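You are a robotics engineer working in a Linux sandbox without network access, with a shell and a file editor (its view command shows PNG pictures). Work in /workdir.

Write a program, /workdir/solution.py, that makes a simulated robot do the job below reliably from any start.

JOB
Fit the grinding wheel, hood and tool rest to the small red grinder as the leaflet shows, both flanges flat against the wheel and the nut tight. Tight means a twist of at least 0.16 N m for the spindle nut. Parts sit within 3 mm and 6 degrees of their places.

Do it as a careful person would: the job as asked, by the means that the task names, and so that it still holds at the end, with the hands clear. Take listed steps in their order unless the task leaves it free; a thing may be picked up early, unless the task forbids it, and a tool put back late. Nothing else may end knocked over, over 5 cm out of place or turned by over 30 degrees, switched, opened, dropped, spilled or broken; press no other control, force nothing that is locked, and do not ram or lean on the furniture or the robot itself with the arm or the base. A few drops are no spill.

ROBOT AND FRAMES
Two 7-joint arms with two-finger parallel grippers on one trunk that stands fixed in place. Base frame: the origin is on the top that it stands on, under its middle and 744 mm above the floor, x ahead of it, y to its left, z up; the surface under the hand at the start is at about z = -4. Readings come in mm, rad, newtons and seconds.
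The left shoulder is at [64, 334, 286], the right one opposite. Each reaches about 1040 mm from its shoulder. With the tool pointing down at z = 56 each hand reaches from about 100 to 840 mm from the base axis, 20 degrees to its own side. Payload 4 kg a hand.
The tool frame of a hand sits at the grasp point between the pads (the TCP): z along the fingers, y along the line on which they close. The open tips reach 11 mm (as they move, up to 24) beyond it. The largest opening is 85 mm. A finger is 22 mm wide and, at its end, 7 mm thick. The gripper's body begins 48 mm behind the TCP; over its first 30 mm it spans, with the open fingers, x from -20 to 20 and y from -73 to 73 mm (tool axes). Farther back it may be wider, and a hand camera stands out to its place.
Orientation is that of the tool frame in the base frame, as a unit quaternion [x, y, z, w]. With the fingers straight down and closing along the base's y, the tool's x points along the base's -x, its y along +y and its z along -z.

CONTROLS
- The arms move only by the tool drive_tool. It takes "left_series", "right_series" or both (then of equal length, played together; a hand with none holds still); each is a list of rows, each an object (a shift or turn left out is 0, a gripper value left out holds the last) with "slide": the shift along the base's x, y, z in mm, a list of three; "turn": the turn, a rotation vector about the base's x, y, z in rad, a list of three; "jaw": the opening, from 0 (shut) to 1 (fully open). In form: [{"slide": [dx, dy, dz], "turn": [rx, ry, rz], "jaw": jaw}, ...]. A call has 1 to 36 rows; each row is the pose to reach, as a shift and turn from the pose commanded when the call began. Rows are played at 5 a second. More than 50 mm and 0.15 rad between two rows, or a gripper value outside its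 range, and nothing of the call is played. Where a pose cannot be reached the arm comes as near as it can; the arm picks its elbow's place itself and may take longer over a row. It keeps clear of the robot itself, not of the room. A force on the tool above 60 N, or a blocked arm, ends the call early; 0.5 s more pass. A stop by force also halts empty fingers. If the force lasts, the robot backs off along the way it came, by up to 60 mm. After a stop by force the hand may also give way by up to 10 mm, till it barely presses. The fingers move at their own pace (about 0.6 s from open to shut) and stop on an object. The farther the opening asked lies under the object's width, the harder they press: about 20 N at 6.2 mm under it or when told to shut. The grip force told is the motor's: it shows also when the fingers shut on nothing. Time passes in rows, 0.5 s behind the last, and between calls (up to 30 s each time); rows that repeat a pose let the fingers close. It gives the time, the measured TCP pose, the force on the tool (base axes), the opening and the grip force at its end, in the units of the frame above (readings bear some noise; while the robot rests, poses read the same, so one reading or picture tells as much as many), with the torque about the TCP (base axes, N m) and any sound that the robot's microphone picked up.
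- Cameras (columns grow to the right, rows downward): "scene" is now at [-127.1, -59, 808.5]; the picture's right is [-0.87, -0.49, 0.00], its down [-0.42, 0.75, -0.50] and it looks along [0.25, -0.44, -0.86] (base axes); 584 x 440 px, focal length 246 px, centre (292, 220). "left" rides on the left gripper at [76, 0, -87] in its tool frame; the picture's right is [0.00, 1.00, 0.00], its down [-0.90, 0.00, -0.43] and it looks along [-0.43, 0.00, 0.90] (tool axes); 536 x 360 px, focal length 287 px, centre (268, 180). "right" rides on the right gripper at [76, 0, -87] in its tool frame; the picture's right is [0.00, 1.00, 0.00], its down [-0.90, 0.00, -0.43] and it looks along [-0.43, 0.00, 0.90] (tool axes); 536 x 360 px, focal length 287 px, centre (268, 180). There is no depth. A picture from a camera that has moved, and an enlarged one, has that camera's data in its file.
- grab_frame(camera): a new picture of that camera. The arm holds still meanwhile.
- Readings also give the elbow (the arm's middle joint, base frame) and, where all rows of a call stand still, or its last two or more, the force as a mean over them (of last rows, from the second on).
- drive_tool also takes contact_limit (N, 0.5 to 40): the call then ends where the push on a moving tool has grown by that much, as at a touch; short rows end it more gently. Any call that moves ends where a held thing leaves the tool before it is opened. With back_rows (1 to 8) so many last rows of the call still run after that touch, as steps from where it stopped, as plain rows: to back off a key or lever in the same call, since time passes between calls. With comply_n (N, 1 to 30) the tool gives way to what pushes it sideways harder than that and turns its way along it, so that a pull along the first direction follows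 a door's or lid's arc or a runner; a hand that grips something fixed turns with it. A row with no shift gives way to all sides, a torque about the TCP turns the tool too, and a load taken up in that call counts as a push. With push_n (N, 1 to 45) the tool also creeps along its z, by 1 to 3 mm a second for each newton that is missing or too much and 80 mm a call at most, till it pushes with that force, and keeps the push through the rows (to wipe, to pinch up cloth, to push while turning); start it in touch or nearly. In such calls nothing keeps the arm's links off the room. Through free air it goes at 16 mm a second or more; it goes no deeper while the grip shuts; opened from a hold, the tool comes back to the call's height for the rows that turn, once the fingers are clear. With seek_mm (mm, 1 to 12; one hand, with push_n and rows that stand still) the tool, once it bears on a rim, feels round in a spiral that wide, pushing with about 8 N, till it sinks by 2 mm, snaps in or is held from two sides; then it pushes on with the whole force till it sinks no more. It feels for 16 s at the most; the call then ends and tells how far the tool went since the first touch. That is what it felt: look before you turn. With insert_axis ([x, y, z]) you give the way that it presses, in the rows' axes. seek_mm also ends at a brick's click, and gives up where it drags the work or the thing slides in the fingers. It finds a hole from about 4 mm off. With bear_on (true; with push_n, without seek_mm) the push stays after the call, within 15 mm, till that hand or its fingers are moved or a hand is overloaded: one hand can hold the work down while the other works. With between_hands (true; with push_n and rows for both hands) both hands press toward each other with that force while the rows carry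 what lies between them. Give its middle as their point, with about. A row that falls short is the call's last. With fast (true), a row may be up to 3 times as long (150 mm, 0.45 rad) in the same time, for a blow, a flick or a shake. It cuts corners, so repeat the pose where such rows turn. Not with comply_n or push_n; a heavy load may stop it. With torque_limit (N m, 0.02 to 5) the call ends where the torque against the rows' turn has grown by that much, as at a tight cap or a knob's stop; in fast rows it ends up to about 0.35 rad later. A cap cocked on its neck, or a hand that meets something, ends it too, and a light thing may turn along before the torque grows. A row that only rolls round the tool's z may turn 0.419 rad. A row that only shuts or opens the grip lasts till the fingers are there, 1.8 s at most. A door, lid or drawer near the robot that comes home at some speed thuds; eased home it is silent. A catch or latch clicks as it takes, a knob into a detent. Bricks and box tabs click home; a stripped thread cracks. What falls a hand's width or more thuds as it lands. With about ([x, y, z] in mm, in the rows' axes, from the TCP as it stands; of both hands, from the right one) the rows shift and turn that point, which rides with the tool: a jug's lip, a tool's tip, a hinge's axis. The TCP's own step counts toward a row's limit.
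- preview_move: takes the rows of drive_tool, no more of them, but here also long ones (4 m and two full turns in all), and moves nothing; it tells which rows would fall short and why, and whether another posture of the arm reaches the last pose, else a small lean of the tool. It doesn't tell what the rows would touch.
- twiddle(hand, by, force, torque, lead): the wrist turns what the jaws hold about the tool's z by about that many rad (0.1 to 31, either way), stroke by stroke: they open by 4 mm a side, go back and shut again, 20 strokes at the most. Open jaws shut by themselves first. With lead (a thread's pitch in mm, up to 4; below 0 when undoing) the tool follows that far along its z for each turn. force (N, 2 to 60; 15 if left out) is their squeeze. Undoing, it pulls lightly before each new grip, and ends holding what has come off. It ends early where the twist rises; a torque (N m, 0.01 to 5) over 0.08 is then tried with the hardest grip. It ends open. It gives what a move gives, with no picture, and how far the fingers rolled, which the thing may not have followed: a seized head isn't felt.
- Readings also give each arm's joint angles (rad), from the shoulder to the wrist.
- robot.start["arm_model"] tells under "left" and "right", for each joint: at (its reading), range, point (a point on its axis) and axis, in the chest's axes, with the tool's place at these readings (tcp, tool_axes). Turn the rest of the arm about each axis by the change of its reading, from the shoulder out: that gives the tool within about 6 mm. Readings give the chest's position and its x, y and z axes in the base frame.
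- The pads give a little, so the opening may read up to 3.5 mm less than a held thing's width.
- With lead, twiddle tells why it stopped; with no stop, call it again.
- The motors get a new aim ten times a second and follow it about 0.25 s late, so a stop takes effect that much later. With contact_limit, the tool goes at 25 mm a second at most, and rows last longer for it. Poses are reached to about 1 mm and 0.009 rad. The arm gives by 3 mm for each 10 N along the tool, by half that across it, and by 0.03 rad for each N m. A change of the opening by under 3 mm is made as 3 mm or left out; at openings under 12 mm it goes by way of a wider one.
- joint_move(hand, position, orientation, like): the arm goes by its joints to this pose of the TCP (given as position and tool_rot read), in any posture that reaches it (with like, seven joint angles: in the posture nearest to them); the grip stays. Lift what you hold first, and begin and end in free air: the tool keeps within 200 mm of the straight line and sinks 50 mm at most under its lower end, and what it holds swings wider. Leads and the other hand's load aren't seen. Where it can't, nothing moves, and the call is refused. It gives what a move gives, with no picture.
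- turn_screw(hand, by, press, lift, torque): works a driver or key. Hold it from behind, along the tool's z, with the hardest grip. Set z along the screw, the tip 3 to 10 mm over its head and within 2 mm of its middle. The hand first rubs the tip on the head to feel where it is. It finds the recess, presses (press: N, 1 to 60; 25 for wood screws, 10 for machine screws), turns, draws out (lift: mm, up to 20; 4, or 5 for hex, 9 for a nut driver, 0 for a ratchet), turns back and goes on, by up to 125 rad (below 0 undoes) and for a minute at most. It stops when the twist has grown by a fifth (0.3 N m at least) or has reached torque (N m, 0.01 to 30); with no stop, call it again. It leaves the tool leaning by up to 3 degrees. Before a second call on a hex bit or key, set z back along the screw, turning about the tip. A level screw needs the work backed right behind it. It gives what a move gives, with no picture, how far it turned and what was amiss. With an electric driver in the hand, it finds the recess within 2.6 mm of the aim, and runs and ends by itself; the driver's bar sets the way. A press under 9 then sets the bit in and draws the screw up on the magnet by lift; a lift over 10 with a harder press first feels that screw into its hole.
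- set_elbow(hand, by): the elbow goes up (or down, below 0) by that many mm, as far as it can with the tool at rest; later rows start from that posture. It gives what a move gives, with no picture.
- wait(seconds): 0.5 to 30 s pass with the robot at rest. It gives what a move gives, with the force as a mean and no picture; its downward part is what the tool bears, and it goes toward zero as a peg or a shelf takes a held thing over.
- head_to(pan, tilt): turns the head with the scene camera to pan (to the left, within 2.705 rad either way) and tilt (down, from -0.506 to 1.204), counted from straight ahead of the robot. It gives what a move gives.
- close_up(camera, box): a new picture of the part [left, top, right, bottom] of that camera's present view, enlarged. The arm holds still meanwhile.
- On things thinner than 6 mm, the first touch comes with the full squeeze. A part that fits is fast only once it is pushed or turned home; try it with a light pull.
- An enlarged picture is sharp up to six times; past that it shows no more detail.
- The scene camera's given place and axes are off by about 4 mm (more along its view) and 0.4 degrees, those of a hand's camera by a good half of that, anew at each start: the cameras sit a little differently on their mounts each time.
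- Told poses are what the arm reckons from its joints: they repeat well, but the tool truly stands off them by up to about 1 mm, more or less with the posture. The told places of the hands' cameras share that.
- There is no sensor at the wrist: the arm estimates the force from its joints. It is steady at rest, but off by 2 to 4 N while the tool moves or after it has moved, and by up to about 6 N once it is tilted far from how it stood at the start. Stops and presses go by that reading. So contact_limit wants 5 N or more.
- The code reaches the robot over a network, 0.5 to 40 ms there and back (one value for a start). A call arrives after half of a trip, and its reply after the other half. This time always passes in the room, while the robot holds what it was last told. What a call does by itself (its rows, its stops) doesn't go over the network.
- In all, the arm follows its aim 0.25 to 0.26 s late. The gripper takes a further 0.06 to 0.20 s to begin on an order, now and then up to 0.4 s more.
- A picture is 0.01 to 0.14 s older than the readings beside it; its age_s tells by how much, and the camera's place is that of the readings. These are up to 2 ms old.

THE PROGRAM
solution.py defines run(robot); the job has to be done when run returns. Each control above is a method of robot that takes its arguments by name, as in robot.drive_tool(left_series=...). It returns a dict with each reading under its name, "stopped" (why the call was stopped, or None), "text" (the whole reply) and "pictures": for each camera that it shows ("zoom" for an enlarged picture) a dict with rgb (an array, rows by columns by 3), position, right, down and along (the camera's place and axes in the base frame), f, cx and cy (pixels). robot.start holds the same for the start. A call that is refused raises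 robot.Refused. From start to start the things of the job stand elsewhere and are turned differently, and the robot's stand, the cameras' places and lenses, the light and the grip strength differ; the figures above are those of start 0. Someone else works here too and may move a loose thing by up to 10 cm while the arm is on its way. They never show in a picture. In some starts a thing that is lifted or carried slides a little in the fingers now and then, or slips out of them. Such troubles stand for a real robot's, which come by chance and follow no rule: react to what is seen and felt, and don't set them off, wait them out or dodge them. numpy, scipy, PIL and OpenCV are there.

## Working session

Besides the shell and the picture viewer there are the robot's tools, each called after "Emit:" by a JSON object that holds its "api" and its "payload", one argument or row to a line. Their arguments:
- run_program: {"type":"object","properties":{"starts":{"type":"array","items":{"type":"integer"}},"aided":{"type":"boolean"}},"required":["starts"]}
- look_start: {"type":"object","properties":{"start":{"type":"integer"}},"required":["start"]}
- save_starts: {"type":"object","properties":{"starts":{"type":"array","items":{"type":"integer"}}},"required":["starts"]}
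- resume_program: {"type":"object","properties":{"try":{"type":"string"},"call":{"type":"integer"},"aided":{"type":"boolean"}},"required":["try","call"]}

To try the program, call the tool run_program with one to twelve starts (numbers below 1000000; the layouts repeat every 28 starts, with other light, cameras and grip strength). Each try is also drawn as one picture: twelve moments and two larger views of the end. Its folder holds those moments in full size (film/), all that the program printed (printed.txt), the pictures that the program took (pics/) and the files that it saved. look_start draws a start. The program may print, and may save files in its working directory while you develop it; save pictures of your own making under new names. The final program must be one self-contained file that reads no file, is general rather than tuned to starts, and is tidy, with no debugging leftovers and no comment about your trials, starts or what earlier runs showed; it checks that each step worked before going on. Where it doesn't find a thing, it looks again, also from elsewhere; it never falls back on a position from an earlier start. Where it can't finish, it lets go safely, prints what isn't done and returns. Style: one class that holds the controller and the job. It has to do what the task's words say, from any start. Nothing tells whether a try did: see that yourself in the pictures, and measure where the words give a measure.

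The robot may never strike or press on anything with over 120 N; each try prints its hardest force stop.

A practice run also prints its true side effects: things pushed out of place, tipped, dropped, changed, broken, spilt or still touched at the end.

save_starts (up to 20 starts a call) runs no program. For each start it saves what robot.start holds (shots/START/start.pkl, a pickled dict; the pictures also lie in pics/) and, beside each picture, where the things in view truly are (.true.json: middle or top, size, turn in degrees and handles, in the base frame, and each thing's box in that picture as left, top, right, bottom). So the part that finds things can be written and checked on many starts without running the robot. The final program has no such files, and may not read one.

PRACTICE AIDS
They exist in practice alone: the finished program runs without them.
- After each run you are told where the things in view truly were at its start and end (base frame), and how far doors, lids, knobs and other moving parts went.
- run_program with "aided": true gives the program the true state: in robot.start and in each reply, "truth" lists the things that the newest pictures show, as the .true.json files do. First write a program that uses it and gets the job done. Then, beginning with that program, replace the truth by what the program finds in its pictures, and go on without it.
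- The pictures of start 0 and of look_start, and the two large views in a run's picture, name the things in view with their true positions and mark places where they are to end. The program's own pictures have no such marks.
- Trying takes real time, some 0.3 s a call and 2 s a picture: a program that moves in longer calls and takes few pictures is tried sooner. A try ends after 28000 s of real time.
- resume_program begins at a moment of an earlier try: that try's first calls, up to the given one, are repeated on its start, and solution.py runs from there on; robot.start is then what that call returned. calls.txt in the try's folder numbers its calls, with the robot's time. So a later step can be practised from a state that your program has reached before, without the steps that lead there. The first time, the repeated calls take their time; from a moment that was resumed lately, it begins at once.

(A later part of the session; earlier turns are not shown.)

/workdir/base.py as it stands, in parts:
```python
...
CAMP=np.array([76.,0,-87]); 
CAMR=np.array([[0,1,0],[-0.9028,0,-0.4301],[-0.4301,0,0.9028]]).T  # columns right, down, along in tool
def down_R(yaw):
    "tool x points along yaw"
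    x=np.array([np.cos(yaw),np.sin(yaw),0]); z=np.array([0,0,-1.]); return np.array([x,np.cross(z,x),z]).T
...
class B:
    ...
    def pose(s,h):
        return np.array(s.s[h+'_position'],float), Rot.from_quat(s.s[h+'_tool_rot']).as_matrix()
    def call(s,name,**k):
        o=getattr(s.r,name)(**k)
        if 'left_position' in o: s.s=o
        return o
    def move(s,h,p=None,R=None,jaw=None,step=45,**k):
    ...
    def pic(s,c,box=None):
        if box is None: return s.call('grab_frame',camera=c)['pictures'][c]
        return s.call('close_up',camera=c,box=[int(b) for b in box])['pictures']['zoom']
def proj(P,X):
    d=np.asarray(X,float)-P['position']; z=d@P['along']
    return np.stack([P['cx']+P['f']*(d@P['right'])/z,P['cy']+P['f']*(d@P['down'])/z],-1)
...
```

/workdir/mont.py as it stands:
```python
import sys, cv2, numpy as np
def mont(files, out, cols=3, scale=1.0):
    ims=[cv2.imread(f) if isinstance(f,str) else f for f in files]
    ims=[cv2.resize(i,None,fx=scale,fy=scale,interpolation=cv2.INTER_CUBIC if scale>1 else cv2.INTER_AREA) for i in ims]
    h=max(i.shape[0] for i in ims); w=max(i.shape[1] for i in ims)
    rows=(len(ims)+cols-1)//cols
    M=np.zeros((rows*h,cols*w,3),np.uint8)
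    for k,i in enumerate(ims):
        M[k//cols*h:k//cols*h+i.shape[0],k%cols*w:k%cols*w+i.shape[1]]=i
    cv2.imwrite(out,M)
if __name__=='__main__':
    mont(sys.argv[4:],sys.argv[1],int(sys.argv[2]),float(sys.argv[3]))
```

View /workdir/tmp/m.png

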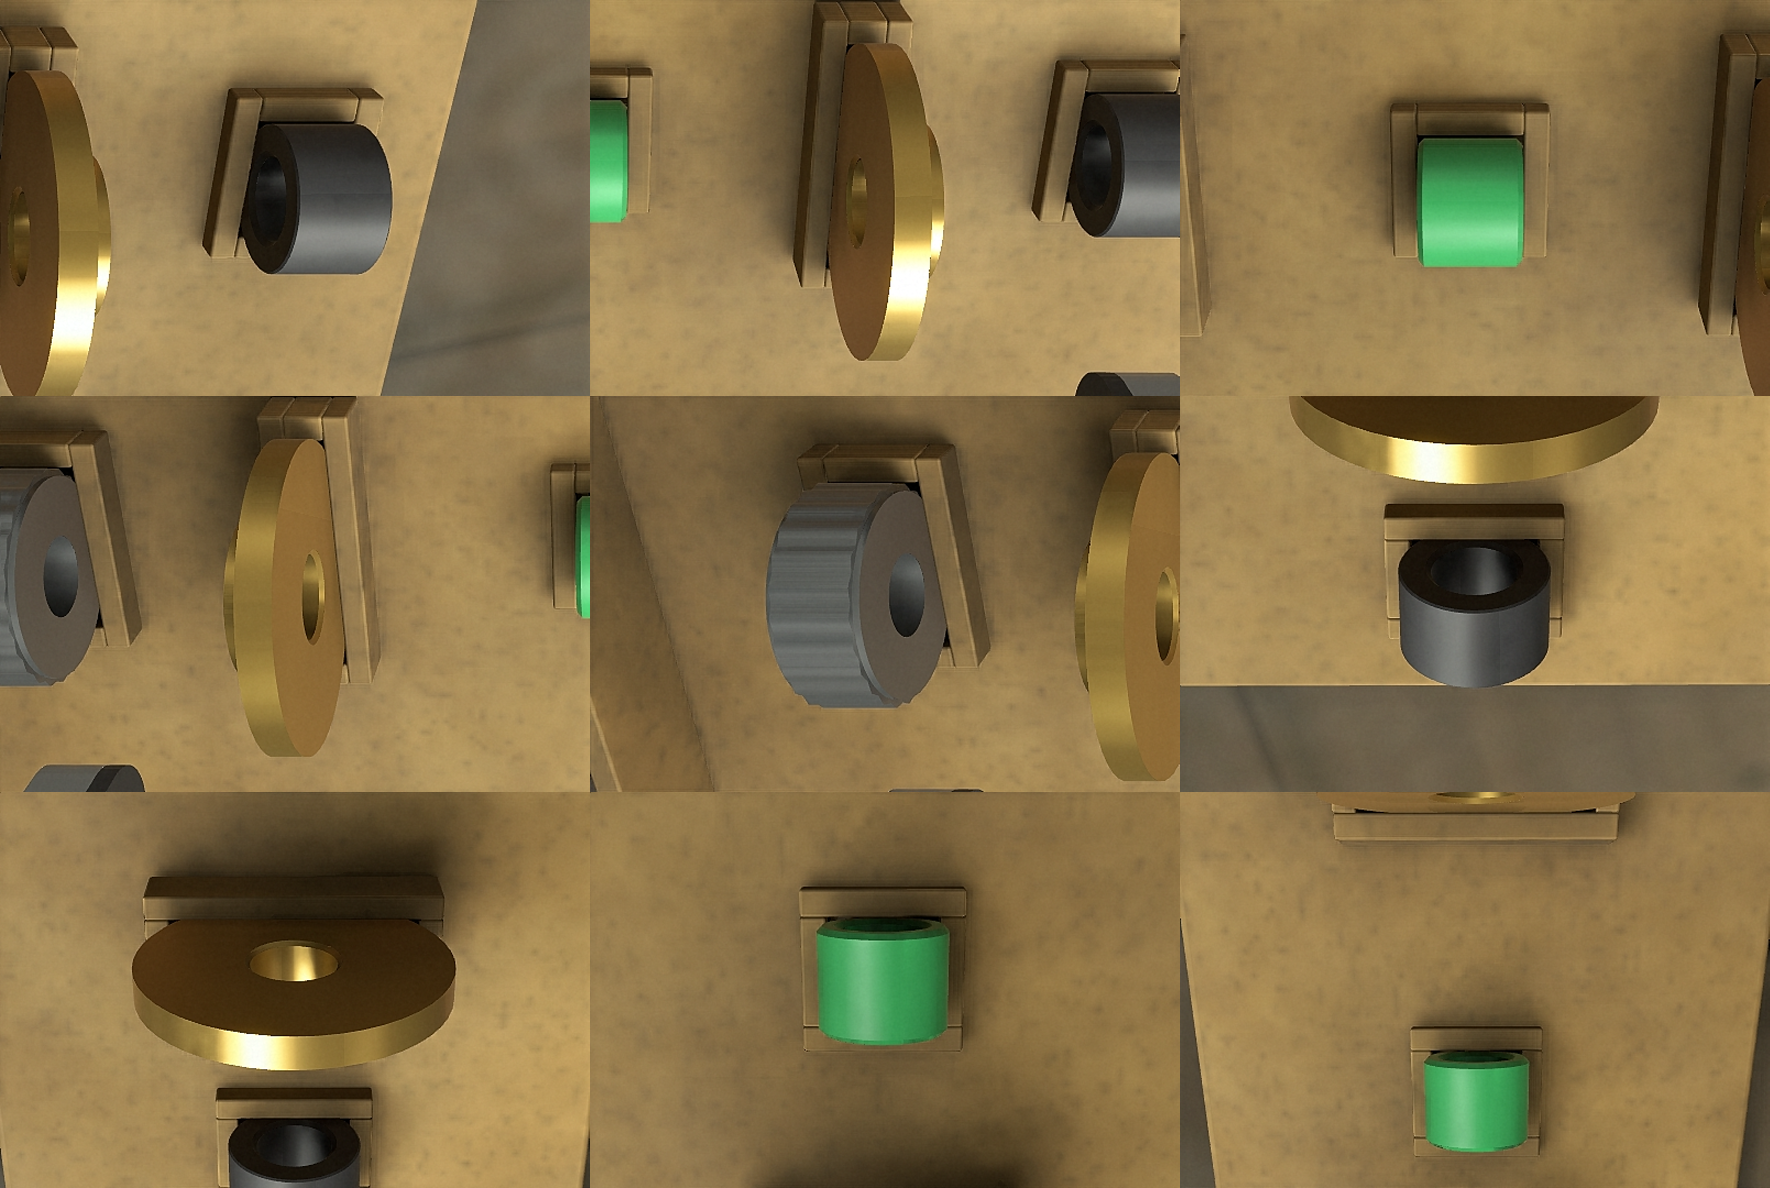

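View /workdir/tmp/m2.png

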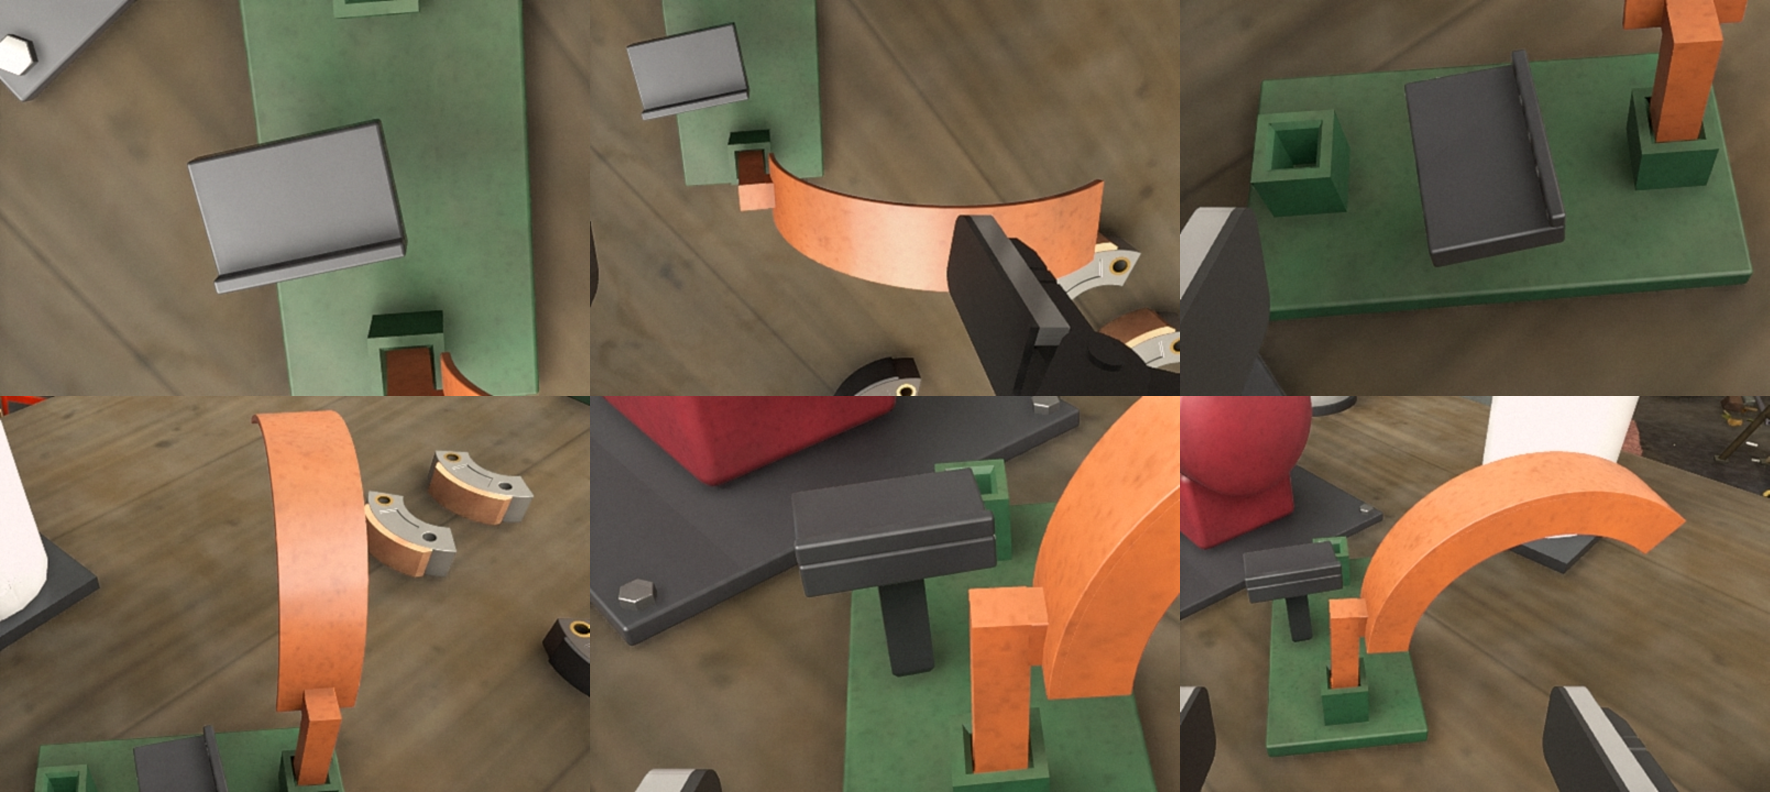

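```bash
cd /workdir; df -h . | tail -1; cat >> base.py <<'E'
def snap(b,c,tag,X=None,half=None,box=None):
    if X is not None:
        p,R=b.pose(c); C=R@CAMR; P0=b.r.start['pictures'][c]
        P=dict(position=p+R@CAMP,right=C[:,0],down=C[:,1],along=C[:,2],f=P0['f'],cx=P0['cx'],cy=P0['cy'])
        u,v=proj(P,X); d=(np.array(X)-P['position'])@P['along']; H,W=P0['rgb'].shape[:2]
        h=min(half*P['f']/d,H/2); w=h*W/H
        u=np.clip(u,w,W-w); v=np.clip(v,h,H-h); box=[u-w,v-h,u+w,v+h]
    P=dict(b.pic(c,box))
    P['png']=cv2.imencode('.png',P.pop('rgb'))[1]
    P.update(cam=c,tag=tag,box=box,state={k:v for k,v in b.s.items() if k not in('pictures','text','arm_model')})
    pickle.dump(P,open('s%03d_%s.pkl'%(b.n,tag),'wb')); b.n+=1
E
cat > ex1.py <<'E'
import time
def run(robot):
    b=B(robot); t0=time.time()
    b.move('left',[400,400,400])
    b.move('right',[330,-150,200],down_R(np.radians(-140)))
    for j in [1,.8,.55,.4,.22,0,1]:
        o=b.call('drive_tool',right_series=[dict(jaw=j)],left_series=[dict(jaw=j)]); print(j,o['right_gripper_width'],o['left_gripper_width'],o['right_finger_force'],o['time_s'])
        u=287*j*45/115
        for sg in (-1,1):
            snap(b,'right','fing',box=[268+sg*u-135,180,268+sg*u+135,360])
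    print(o['text'])
    tip=np.array([231,-15,72.]); mid=np.array([233,25,65.])
    R=down_R(np.radians(-93))
    try:
        o=b.call('joint_move',hand='right',position=[232,-40,200],orientation=Rot.from_matrix(R).as_quat().tolist(),like=[1.05,0.1,0,2,0,1,-2.7]); print(o['text'])
    except robot.Refused as e: print('ref',e)
    snap(b,'right','g'); snap(b,'right','g',mid,90)
    b.move('right',[232,-40,100]); snap(b,'right','g'); snap(b,'right','g',mid,45)
    b.move('right',[232,-40,200])
    for yaw in [-40,0,45,90]:
        R=down_R(np.radians(yaw)); R=R@Rot.from_rotvec([0,0.2,0]).as_matrix()
        b.move('right',mid+[0,0,120]+R[:,0]*40,R); snap(b,'right','g'); snap(b,'right','g',mid,50)
        snap(b,'right','g',[316,6,50],35); snap(b,'right','g',[149,19,50],35)
    print('real',time.time()-t0)
E
cat base.py ex1.py > solution.py
```

```text
/dev/vda        252G  1.5G   80G   2% /
```

Emit:
{"api": "run_program", "payload": {
  "starts": [8]
}}

```text
start 8: the program ran to its end; ended at 40 s after 50 calls; force stops 0; side effects: none; picture: runs/007_start8/film.png
truly, at the start (base frame, mm): spacer collar middle [278.0, -172.0, 12.0], turned -20.0 degrees; wheel flange middle [264.0, -210.0, 24.0], turned 160.0 degrees; reducing bush middle [248.0, -253.0, 10.0], turned -20.0 degrees; grinding wheel middle [199.0, -390.0, 61.0], turned -20.0 degrees; wheel flange middle [231.0, -301.0, 24.0], turned -20.0 degrees; tool rest middle [282.0, 304.0, 30.0], turned 147.0 degrees; wheel hood middle [256.0, 396.0, 61.0], turned -131.0 degrees; spindle nut middle [217.0, -340.0, 17.0], turned -20.0 degrees; leaflet middle [520.0, 21.0, 121.0], turned -87.0 degrees; wheel rack middle [237.0, -285.0, 7.0], turned -110.0 degrees; peg holder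 middle [267.0, 317.0, 8.0], turned -131.0 degrees
truly, at the end (base frame, mm): spacer collar middle [278.0, -172.0, 12.0], turned -20.0 degrees; wheel flange middle [264.0, -210.0, 24.0], turned 160.0 degrees; reducing bush middle [248.0, -253.0, 10.0], turned -20.0 degrees; grinding wheel middle [199.0, -390.0, 61.0], turned -20.0 degrees; wheel flange middle [231.0, -301.0, 24.0], turned -20.0 degrees; tool rest middle [282.0, 304.0, 30.0], turned 147.0 degrees; wheel hood middle [256.0, 396.0, 61.0], turned -131.0 degrees; spindle nut middle [217.0, -340.0, 17.0], turned -20.0 degrees; leaflet middle [520.0, 21.0, 121.0], turned -87.0 degrees; peg holder middle [267.0, 317.0, 8.0], turned -131.0 degrees; wheel rack middle [237.0, -285.0, 7.0], turned -110.0 degrees; burnt clutch shoe middle [368.0, 531.0, 1.0], turned -88.0 degrees; burnt clutch shoe middle [375.0, 606.0, 1.0], turned -95.0 degrees
4.4 0.1 10.2
0.22 19.2 18.4 0.0 11.4
0 0.0 0.0 27.0 12.6
1 85.2 85.2 0.1 14.4
time_s: 14.4
left_position: [400.0, 400.6, 400.1]
left_tool_rot: [0.001, 1.0, 0.0, 0.0]
left_contact_force: [-1.4, 0.0, -0.5]
left_mean force: [-1.28, -0.14, -0.57]
left_torque: [0.18, -0.45, 0.02]
left_gripper_width: 85.2
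left_finger_force: 0.1
left_joint angles: [-1.215, 0.269, -1.319, 1.454, 0.262, 1.618, 3.061]
left_elbow: [87.0, 433.1, 693.0]
right_position: [329.8, -149.6, 200.1]
right_tool_rot: [-0.343, 0.939, -0.002, 0.001]
right_contact_force: [-1.0, 0.7, 0.2]
right_mean force: [-1.02, 0.69, 0.12]
right_torque: [0.15, -0.23, 0.2]
right_gripper_width: 85.2
right_finger_force: 0.1
right_joint angles: [-0.391, 0.555, -1.403, 2.016, 0.621, 1.112, 2.55]
right_elbow: [255.9, -422.1, 647.0]
left joints allow a turn about the tool's z of: [0.698, -6.283]
right joints allow a turn about the tool's z of: [6.283, -1.222]
chest position: [0.0, 0.2, 285.8]
chest axes: [[1.0, 0.0, 0.0], [0.0, 1.0, 0.0], [0.0, 0.0, 1.0]]
head pan, tilt: [0.103, 1.082]
time_s: 30.2
left_position: [400.0, 400.6, 400.1]
left_tool_rot: [0.001, 1.0, 0.0, 0.0]
left_contact_force: [-1.3, -0.2, -0.6]
left_torque: [0.2, -0.44, 0.02]
left_gripper_width: 85.2
left_finger_force: 0.0
left_joint angles: [-1.215, 0.269, -1.319, 1.454, 0.262, 1.618, 3.061]
left_elbow: [87.0, 433.1, 693.0]
right_position: [231.6, -40.3, 199.5]
right_tool_rot: [-0.689, 0.725, -0.001, 0.0]
right_contact_force: [-0.1, 0.4, 0.3]
right_torque: [0.0, -0.04, 0.03]
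right_gripper_width: 85.2
right_finger_force: 0.1
right_joint angles: [1.028, 0.206, -0.005, 2.009, 0.003, 0.929, -2.658]
right_elbow: [109.1, -258.9, 698.0]
chest position: [0.0, 0.2, 285.8]
chest axes: [[1.0, 0.0, 0.0], [0.0, 1.0, 0.0], [0.0, 0.0, 1.0]]
head pan, tilt: [0.103, 1.082]
move right [232. -40. 100.] err [0.2 0.3 0.9] 0.006 None [1.033, 0.403, 0.0, 2.155, 0.002, 0.585, -2.662]
move right [232. -40. 200.] err [ 0.3 -0.5  0.1] 0.004 None [1.038, 0.202, 0.007, 2.011, 0.0, 0.927, -2.658]
move right [ 2.630e+02 -2.000e-01  1.929e+02] err [ 0.5  0.8 -0.1] 0.008 None [1.066, 0.363, -0.131, 1.833, 0.271, 1.03, -2.032]
move right [272.2  25.  192.9] err [-0.8 -0.4 -0.5] 0.008 None [0.963, 0.34, -0.271, 1.887, 0.368, 0.887, -1.442]
move right [260.7  52.7 192.9] err [-0.2  0.2  0.1] 0.007 None [0.754, 0.347, -0.49, 1.906, 0.346, 0.773, -0.651]
move right [233.   64.2 192.9] err [ 1.3 -0.1 -0.3] 0.005 None [0.487, 0.421, -0.808, 1.904, 0.337, 0.768, 0.124]
real 27.527585983276367
```

```bash
cd /workdir; ls runs/007_start8 | tr '\n' ' '
```

```text
calls.txt film film.png pics printed.txt s000_fing.pkl s001_fing.pkl s002_fing.pkl s003_fing.pkl s004_fing.pkl s005_fing.pkl s006_fing.pkl s007_fing.pkl s008_fing.pkl s009_fing.pkl s010_fing.pkl s011_fing.pkl s012_fing.pkl s013_fing.pkl s014_g.pkl s015_g.pkl s016_g.pkl s017_g.pkl s018_g.pkl s019_g.pkl s020_g.pkl s021_g.pkl s022_g.pkl s023_g.pkl s024_g.pkl s025_g.pkl s026_g.pkl s027_g.pkl s028_g.pkl s029_g.pkl s030_g.pkl s031_g.pkl s032_g.pkl s033_g.pkl solution.py 
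```

```bash
cd /workdir; cat > dev.py <<'E'
import glob,pickle,cv2,numpy as np
from mont import mont
from scipy.spatial.transform import Rotation as Rot
np.set_printoptions(suppress=True,precision=2,linewidth=160)
def load(pat):
    out=[]
    for f in sorted(glob.glob(pat)):
        P=pickle.load(open(f,'rb')); P['rgb']=cv2.imdecode(P.pop('png'),1); P['file']=f
        c=P['cam']
        if c!='scene':
            P['tp']=np.array(P['state'][c+'_position']); P['tR']=Rot.from_quat(P['state'][c+'_tool_rot']).as_matrix(); P['w']=P['state'][c+'_gripper_width']
        out.append(P)
    return out
def bgr(P,g=1.0): return np.ascontiguousarray((255*(P['rgb'][:,:,::-1]/255.)**g).astype(np.uint8))
E
python3 - <<'E'
from dev import *
L=load('runs/007_start8/s*.pkl')
for P in L[::3]:
    C=np.array([P['right'],P['down'],P['along']]).T
    print(P['w'],P['tR'].T@(P['position']-P['tp']),(P['tR'].T@C)[:,2].round(4).tolist(),P['f'],P['cx'],P['cy'])
mont([bgr(P,.7) for P in [L[i] for i in (0,1,4,5,8,10)]],'tmp/m.png',2,1.5)
E
```

```text
85.2 [ 76.71   0.1  -87.74] [-0.4267, 0.0009, 0.9044] 569.3 492.3 2.7
68.0 [ 76.71   0.1  -87.64] [-0.4266, 0.0009, 0.9044] 569.3 91.3 2.7
34.0 [ 76.71   0.1  -87.74] [-0.4267, 0.0009, 0.9044] 569.3 357.3 2.7
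19.2 [ 76.71   0.1  -87.74] [-0.4267, 0.0009, 0.9044] 569.3 220.4 2.7
85.2 [ 76.78   0.02 -87.74] [-0.4267, 0.0009, 0.9044] 569.3 492.3 2.7
85.2 [ 76.72  -0.12 -87.59] [-0.4277, 0.0, 0.9039] 521.1 265.3 116.4
85.2 [ 76.28  -0.23 -87.46] [-0.4297, 0.0035, 0.9029] 286.8 268.0 180.0
85.2 [ 76.09  -0.18 -87.6 ] [-0.4292, 0.0031, 0.9032] 1410.3 -29.5 -294.5
85.2 [ 76.46   0.26 -87.08] [-0.4327, -0.0004, 0.9016] 1229.1 175.9 415.7
85.2 [ 76.57  -0.05 -87.59] [-0.432, 0.0002, 0.9019] 882.4 268.0 46.2
85.2 [ 76.57  -0.35 -87.48] [-0.4319, -0.0009, 0.9019] 286.8 268.0 180.0
85.2 [ 76.55  -0.45 -87.39] [-0.4318, -0.0011, 0.9021] 1336.7 708.5 -27.4
```

View /workdir/tmp/m.png

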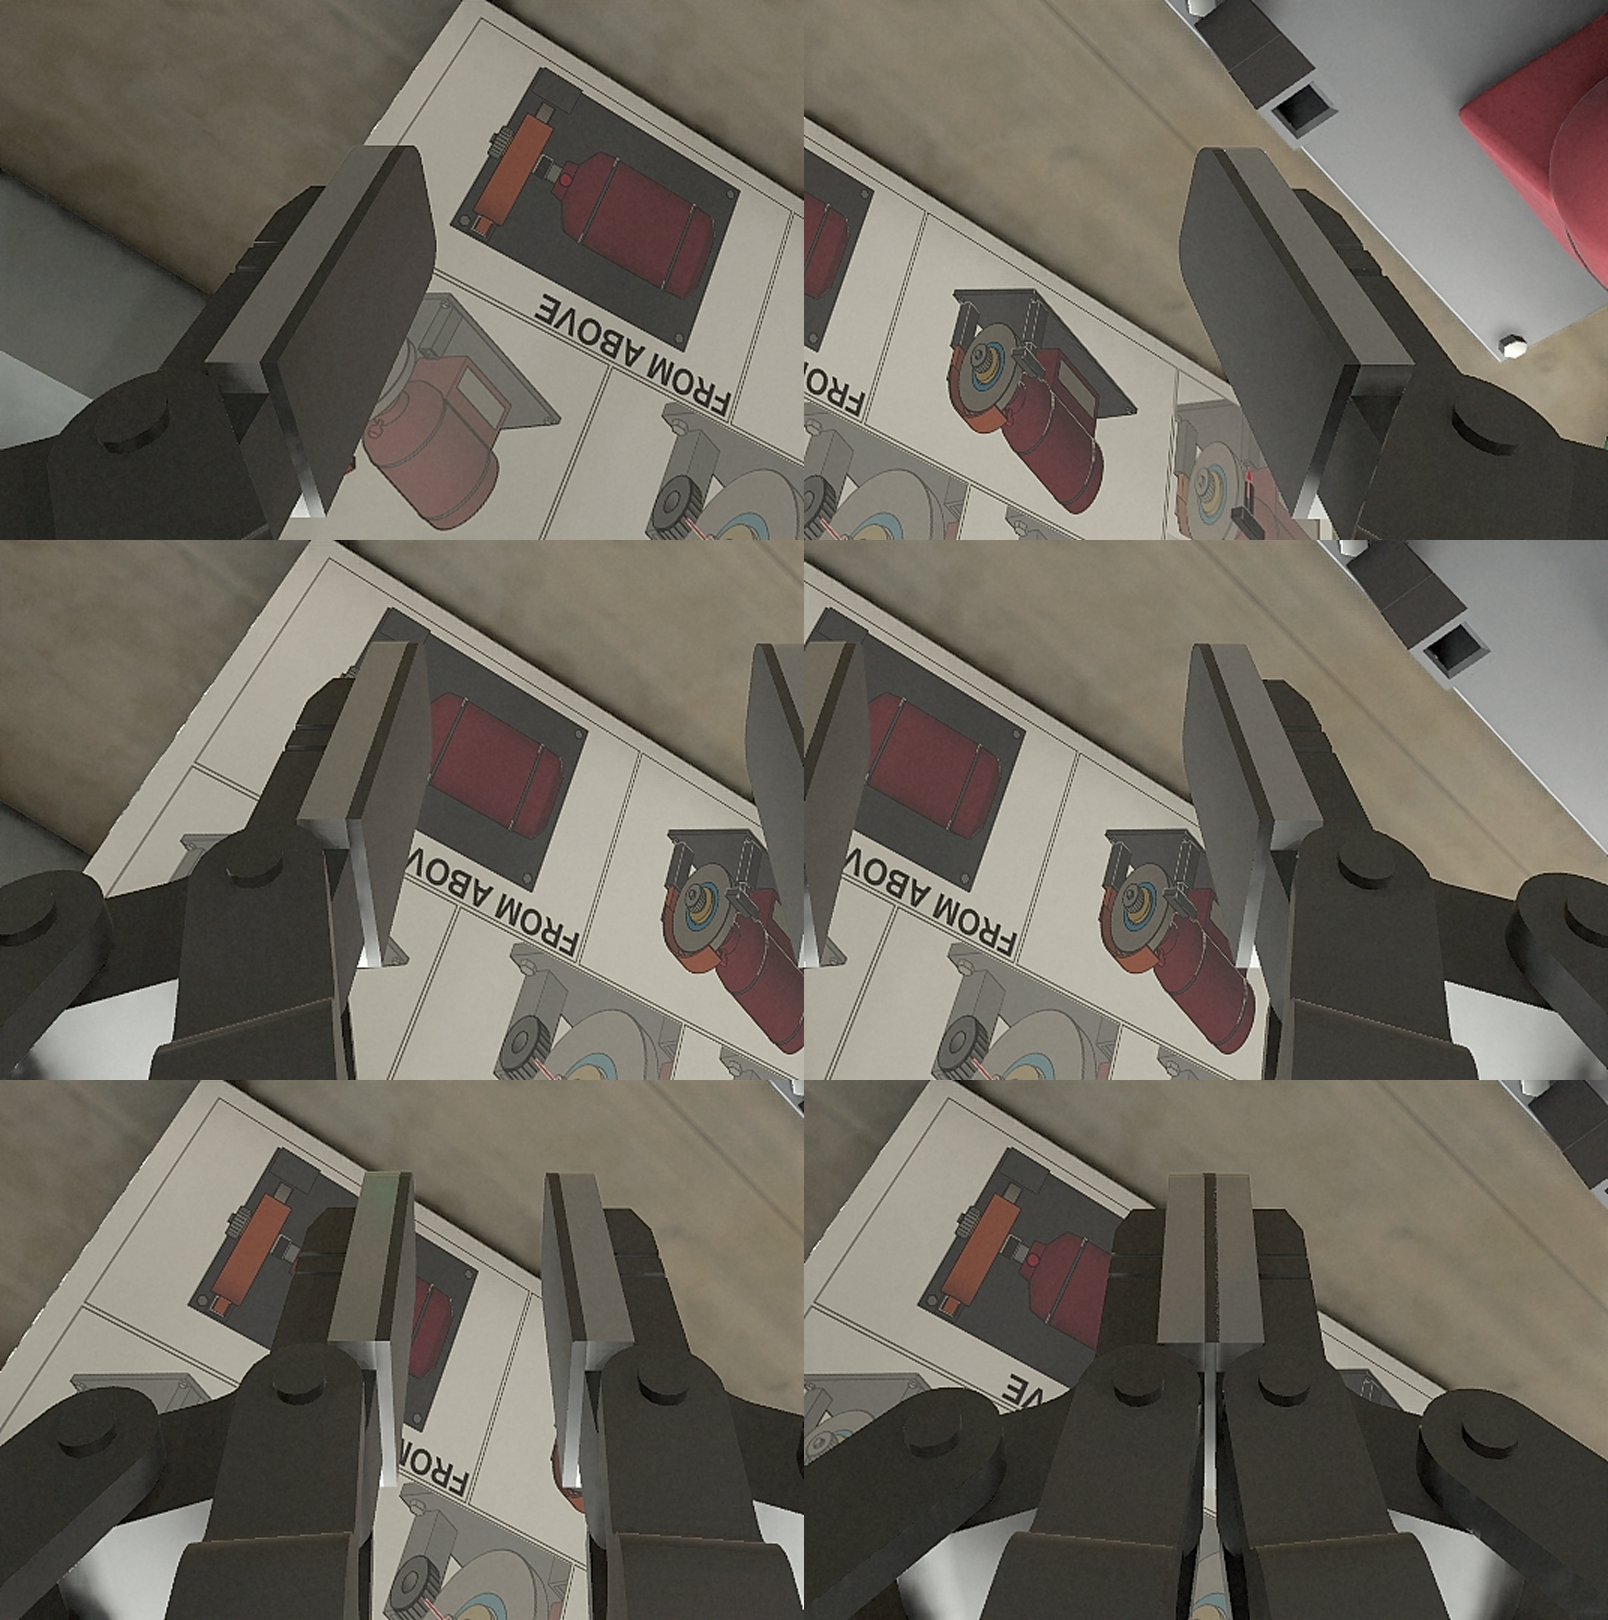

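```bash
cd /workdir; cat > ex1.py <<'E'
import time
def run(robot):
    b=B(robot)
    np.set_printoptions(suppress=True,precision=2,linewidth=160)
    def rep(tag,p=None,R=None,pic=False):
        q,Q=b.pose('right'); s=f"{tag} t={b.s['time_s']} "
        if p is not None: s+=f"err {q-p} {Rot.from_matrix(Q@R.T).as_rotvec()*1000} F {b.s['right_contact_force']} T {b.s['right_torque']}"
        if pic:
            P=b.pic('right'); C=np.array([P['right'],P['down'],P['along']]).T
            s+=f" cam {Q.T@(P['position']-q)} {Rot.from_matrix(Q.T@C@CAMR.T).as_rotvec()*1000}"
        print(s)
    def mv(p,R,extra=0):
        p0,R0=b.pose('right'); d=p-p0; w=Rot.from_matrix(R@R0.T).as_rotvec()
        n=int(max(1,np.ceil(np.linalg.norm(d)/45),np.ceil(np.linalg.norm(w)/0.14)))
        rows=[dict(slide=(d*min(1,(i+1)/n)).tolist(),turn=(w*min(1,(i+1)/n)).tolist()) for i in range(n+extra)]
        b.call('drive_tool',right_series=rows)
    b.move('left',[400,400,400])
    rep('start',pic=True)
    for p,yaw in [([330,-150,200],170),([330,-350,150],90),([230,-50,150],20)]:
        p=np.array(p,float); R=down_R(np.radians(yaw))
        mv(p,R); rep('mv',p,R,True)
        b.call('wait',seconds=.5); rep('w',p,R,True)
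        b.call('wait',seconds=2); rep('w',p,R,True)
        for i in range(3):
            mv(p,R,1); rep('corr',p,R,i==2)
    for d in [[.2,0,0]]*4+[[-.2,0,0]]*5+[[0,0,.2]]*4+[[0,0,-.2]]*5:
        b.call('drive_tool',right_series=[dict(slide=d)]); rep(str(d),p,R)
E
cat base.py ex1.py > solution.py
```

```text
(no output)
```

Emit:
{"api": "run_program", "payload": {
  "starts": [8]
}}

```text
start 8: the program ran to its end; ended at 44 s after 50 calls; force stops 0; side effects: none; picture: runs/008_start8/film.png
truly, at the start (base frame, mm): spacer collar middle [278.0, -172.0, 12.0], turned -20.0 degrees; wheel flange middle [264.0, -210.0, 24.0], turned 160.0 degrees; reducing bush middle [248.0, -253.0, 10.0], turned -20.0 degrees; grinding wheel middle [199.0, -390.0, 61.0], turned -20.0 degrees; wheel flange middle [231.0, -301.0, 24.0], turned -20.0 degrees; tool rest middle [282.0, 304.0, 30.0], turned 147.0 degrees; wheel hood middle [256.0, 396.0, 61.0], turned -131.0 degrees; spindle nut middle [217.0, -340.0, 17.0], turned -20.0 degrees; leaflet middle [520.0, 21.0, 121.0], turned -87.0 degrees; wheel rack middle [237.0, -285.0, 7.0], turned -110.0 degrees; peg holder middle [267.0, 317.0, 8.0], turned -131.0 degrees
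truly, at the end (base frame, mm): spacer collar middle [278.0, -172.0, 12.0], turned -20.0 degrees; wheel flange middle [264.0, -210.0, 24.0], turned 160.0 degrees; reducing bush middle [248.0, -253.0, 10.0], turned -20.0 degrees; grinding wheel middle [199.0, -390.0, 61.0], turned -20.0 degrees; wheel flange middle [231.0, -301.0, 24.0], turned -20.0 degrees; tool rest middle [282.0, 304.0, 30.0], turned 147.0 degrees; wheel hood middle [256.0, 396.0, 61.0], turned -131.0 degrees; spindle nut middle [217.0, -340.0, 17.0], turned -20.0 degrees; wheel rack middle [237.0, -285.0, 7.0], turned -110.0 degrees; leaflet middle [520.0, 21.0, 121.0], turned -87.0 degrees; peg holder middle [267.0, 317.0, 8.0], turned -131.0 degrees; burnt clutch shoe middle [368.0, 531.0, 1.0], turned -88.0 degrees; burnt clutch shoe middle [375.0, 606.0, 1.0], turned -95.0 degrees
.69  3.94 -1.34] F [-1.2, 0.7, 1.0] T [-0.06, -0.23, 0.1] cam [ 76.65  -0.02 -87.5 ] [-1.81 -1.63  1.85]
w t=25.4 err [-0.7  0.3 -0.1] [1.62 2.32 0.63] F [-1.4, 1.2, 0.9] T [-0.09, -0.25, 0.11] cam [ 76.76  -0.05 -87.32] [-2.35 -3.04  1.71]
w t=27.9 err [-0.7  0.2 -0.2] [-0.35  1.97  0.63] F [-1.4, 1.2, 0.8] T [-0.1, -0.25, 0.1] cam [ 76.76   0.03 -87.45] [-0.54 -2.8   1.71]
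corr t=28.9 err [ 0.3  0.1 -0.2] [-0.35  1.97  0.63] F [-1.1, 1.1, 0.1] T [0.0, -0.25, 0.16]
corr t=29.8 err [0.3 0.2 0.9] [1.62 2.32 0.63] F [-1.3, 0.7, 0.1] T [0.09, -0.3, 0.17]
corr t=30.8 err [ 0.3  0.1 -0.7] [-0.35  1.97  0.63] F [-1.3, 0.5, 1.2] T [0.17, -0.28, 0.3] cam [ 76.51  -0.16 -87.75] [-1.03 -2.93  1.3 ]
[0.2, 0, 0] t=31.5 err [ 0.4  0.2 -0.5] [1.62 2.32 0.63] F [-1.4, 0.5, 1.2] T [0.17, -0.29, 0.29]
[0.2, 0, 0] t=32.3 err [ 0.4  0.2 -0.5] [1.62 2.32 0.63] F [-1.3, 0.4, 1.2] T [0.17, -0.27, 0.3]
[0.2, 0, 0] t=33.0 err [ 0.4  0.2 -0.5] [-0.35  1.97  0.63] F [-1.4, 0.4, 1.2] T [0.16, -0.29, 0.3]
[0.2, 0, 0] t=33.7 err [ 0.4  0.2 -0.5] [-0.35  1.97  0.63] F [-1.3, 0.4, 1.2] T [0.17, -0.28, 0.3]
[-0.2, 0, 0] t=34.5 err [ 0.4  0.2 -0.5] [-0.35  1.97  0.63] F [-1.3, 0.4, 1.2] T [0.17, -0.28, 0.3]
[-0.2, 0, 0] t=35.2 err [ 0.4  0.2 -0.5] [-0.35  1.97  0.63] F [-1.3, 0.5, 1.2] T [0.17, -0.27, 0.3]
[-0.2, 0, 0] t=35.9 err [ 0.4  0.2 -0.5] [-0.35  1.97  0.63] F [-1.4, 0.4, 1.2] T [0.17, -0.29, 0.3]
[-0.2, 0, 0] t=36.7 err [ 0.4  0.2 -0.5] [-0.35  1.97  0.63] F [-1.4, 0.4, 1.2] T [0.17, -0.28, 0.3]
[-0.2, 0, 0] t=37.4 err [-0.7  0.  -0.3] [-0.35  1.97  0.63] F [-1.4, 0.9, 1.2] T [0.02, -0.34, 0.28]
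[0, 0, 0.2] t=38.1 err [-0.6  0.  -0.2] [1.62 2.32 0.63] F [-1.3, 0.9, 1.2] T [0.01, -0.33, 0.27]
[0, 0, 0.2] t=38.9 err [-0.6  0.  -0.3] [-0.35  1.97  0.63] F [-1.2, 1.0, 1.2] T [0.01, -0.32, 0.28]
[0, 0, 0.2] t=39.6 err [-0.6  0.  -0.3] [-0.35  1.97  0.63] F [-1.3, 0.9, 1.2] T [0.02, -0.33, 0.28]
[0, 0, 0.2] t=40.4 err [-0.6  0.3  0.7] [1.62 2.32 0.63] F [-1.3, 0.5, 0.9] T [0.09, -0.31, 0.18]
[0, 0, -0.2] t=41.1 err [-0.6  0.2  0.6] [-0.35  1.97  0.63] F [-1.3, 0.5, 0.8] T [0.1, -0.31, 0.18]
[0, 0, -0.2] t=41.8 err [-0.6  0.2  0.6] [-0.35  1.97  0.63] F [-1.3, 0.5, 0.8] T [0.1, -0.31, 0.19]
[0, 0, -0.2] t=42.5 err [-0.6  0.1 -0.7] [-0.35  1.97  0.63] F [0.0, -0.2, 1.0] T [0.21, -0.06, 0.09]
[0, 0, -0.2] t=43.3 err [-0.5  0.2 -0.5] [1.62 2.32 0.63] F [-0.1, -0.2, 1.0] T [0.21, -0.08, 0.1]
[0, 0, -0.2] t=44.0 err [-0.5  0.2 -0.5] [1.62 2.32 0.63] F [-0.1, -0.3, 1.0] T [0.22, -0.08, 0.11]
```

```bash
cd /workdir; head -22 runs/008_start8/printed.txt
```

```text
move left [400. 400. 400.] err [-0.3  0.9  0.6] 0.002 None [-1.22, 0.271, -1.323, 1.452, 0.26, 1.618, 3.061]
start t=4.2  cam [ 76.52  -0.25 -87.65] [ 1.58  2.58 -0.39]
mv t=5.9 err [-0.8  0.   0.5] [-4.33 -3.64  2.27] F [-0.1, -0.3, 0.4] T [0.28, -0.14, 0.15] cam [ 76.28  -0.16 -87.53] [2.2  2.8  0.21]
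w t=7.0 err [0.  0.  0.5] [-2.17 -1.82  2.27] F [0.0, -0.2, 0.4] T [0.23, -0.16, 0.18] cam [ 76.62  -0.33 -87.17] [ 2.2   2.45 -0.26]
w t=9.5 err [0.  0.  0.5] [-2.17 -1.82  2.27] F [0.0, -0.2, 0.4] T [0.25, -0.16, 0.19] cam [ 76.62  -0.33 -87.17] [ 2.2   2.25 -0.3 ]
corr t=10.5 err [-0.2  0.  -0.8] [-2.17 -1.82  4.26] F [0.7, -0.5, 0.9] T [0.25, -0.01, 0.05]
corr t=11.4 err [-0.2 -0.1  0.3] [ 5.98 -0.52 -7.69] F [0.0, -0.4, 0.4] T [0.35, -0.14, -0.11]
corr t=12.4 err [ 0.9 -0.1  0.4] [-3.29  8.32  4.26] F [-0.1, -1.1, 0.7] T [0.32, -0.04, -0.01] cam [ 76.66   0.12 -87.12] [1.94 1.07 1.95]
mv t=15.1 err [-0.3  0.7 -0.1] [-1.41 -1.41 -2.83] F [-0.4, -0.4, 1.3] T [0.42, -0.06, 0.17] cam [ 76.18   0.11 -87.01] [ 1.45 -2.03  1.18]
w t=16.2 err [-0.3  0.7 -0.1] [-4.24 -1.41  0.  ] F [-0.5, -0.5, 1.3] T [0.44, -0.06, 0.16] cam [ 76.23  -0.08 -87.42] [ 1.16 -1.3   0.47]
w t=18.7 err [-0.3  0.8 -0.1] [-4.24 -1.41  0.  ] F [-0.5, -0.4, 1.3] T [0.43, -0.06, 0.16] cam [ 76.13  -0.08 -87.42] [ 1.21 -1.3   0.42]
corr t=19.7 err [ 0.  -0.6 -0.4] [-4.24 -1.41  0.  ] F [-0.6, 0.2, 1.3] T [0.33, -0.01, 0.1]
corr t=20.6 err [0.1 0.4 0.7] [ 4.24 -1.41  0.  ] F [-0.6, 0.1, 1.3] T [0.22, -0.12, 0.18]
corr t=21.6 err [ 0.1 -0.3 -0.6] [ 4.24 -1.41  0.  ] F [-0.3, -0.3, 1.1] T [0.27, -0.03, 0.19] cam [ 76.37  -0.28 -87.48] [ 2.2  -1.11  0.7 ]
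mv t=24.3 err [-0.9  0.3 -0.5] [-0.69  3.94 -1.34] F [-1.2, 0.7, 1.0] T [-0.06, -0.23, 0.1] cam [ 76.65  -0.02 -87.5 ] [-1.81 -1.63  1.85]
w t=25.4 err [-0.7  0.3 -0.1] [1.62 2.32 0.63] F [-1.4, 1.2, 0.9] T [-0.09, -0.25, 0.11] cam [ 76.76  -0.05 -87.32] [-2.35 -3.04  1.71]
w t=27.9 err [-0.7  0.2 -0.2] [-0.35  1.97  0.63] F [-1.4, 1.2, 0.8] T [-0.1, -0.25, 0.1] cam [ 76.76   0.03 -87.45] [-0.54 -2.8   1.71]
corr t=28.9 err [ 0.3  0.1 -0.2] [-0.35  1.97  0.63] F [-1.1, 1.1, 0.1] T [0.0, -0.25, 0.16]
corr t=29.8 err [0.3 0.2 0.9] [1.62 2.32 0.63] F [-1.3, 0.7, 0.1] T [0.09, -0.3, 0.17]
corr t=30.8 err [ 0.3  0.1 -0.7] [-0.35  1.97  0.63] F [-1.3, 0.5, 1.2] T [0.17, -0.28, 0.3] cam [ 76.51  -0.16 -87.75] [-1.03 -2.93  1.3 ]
[0.2, 0, 0] t=31.5 err [ 0.4  0.2 -0.5] [1.62 2.32 0.63] F [-1.4, 0.5, 1.2] T [0.17, -0.29, 0.29]
[0.2, 0, 0] t=32.3 err [ 0.4  0.2 -0.5] [1.62 2.32 0.63] F [-1.3, 0.4, 1.2] T [0.17, -0.27, 0.3]
```

```bash
cd /workdir; python3 - <<'E'
from dev import *
L=load('runs/007_start8/s*_g.pkl')
mont([bgr(P,.8) for P in [L[i] for i in (0,3,8,9,10,11)]],'tmp/m.png',2,1.5)
E
```

```text
(no output)
```

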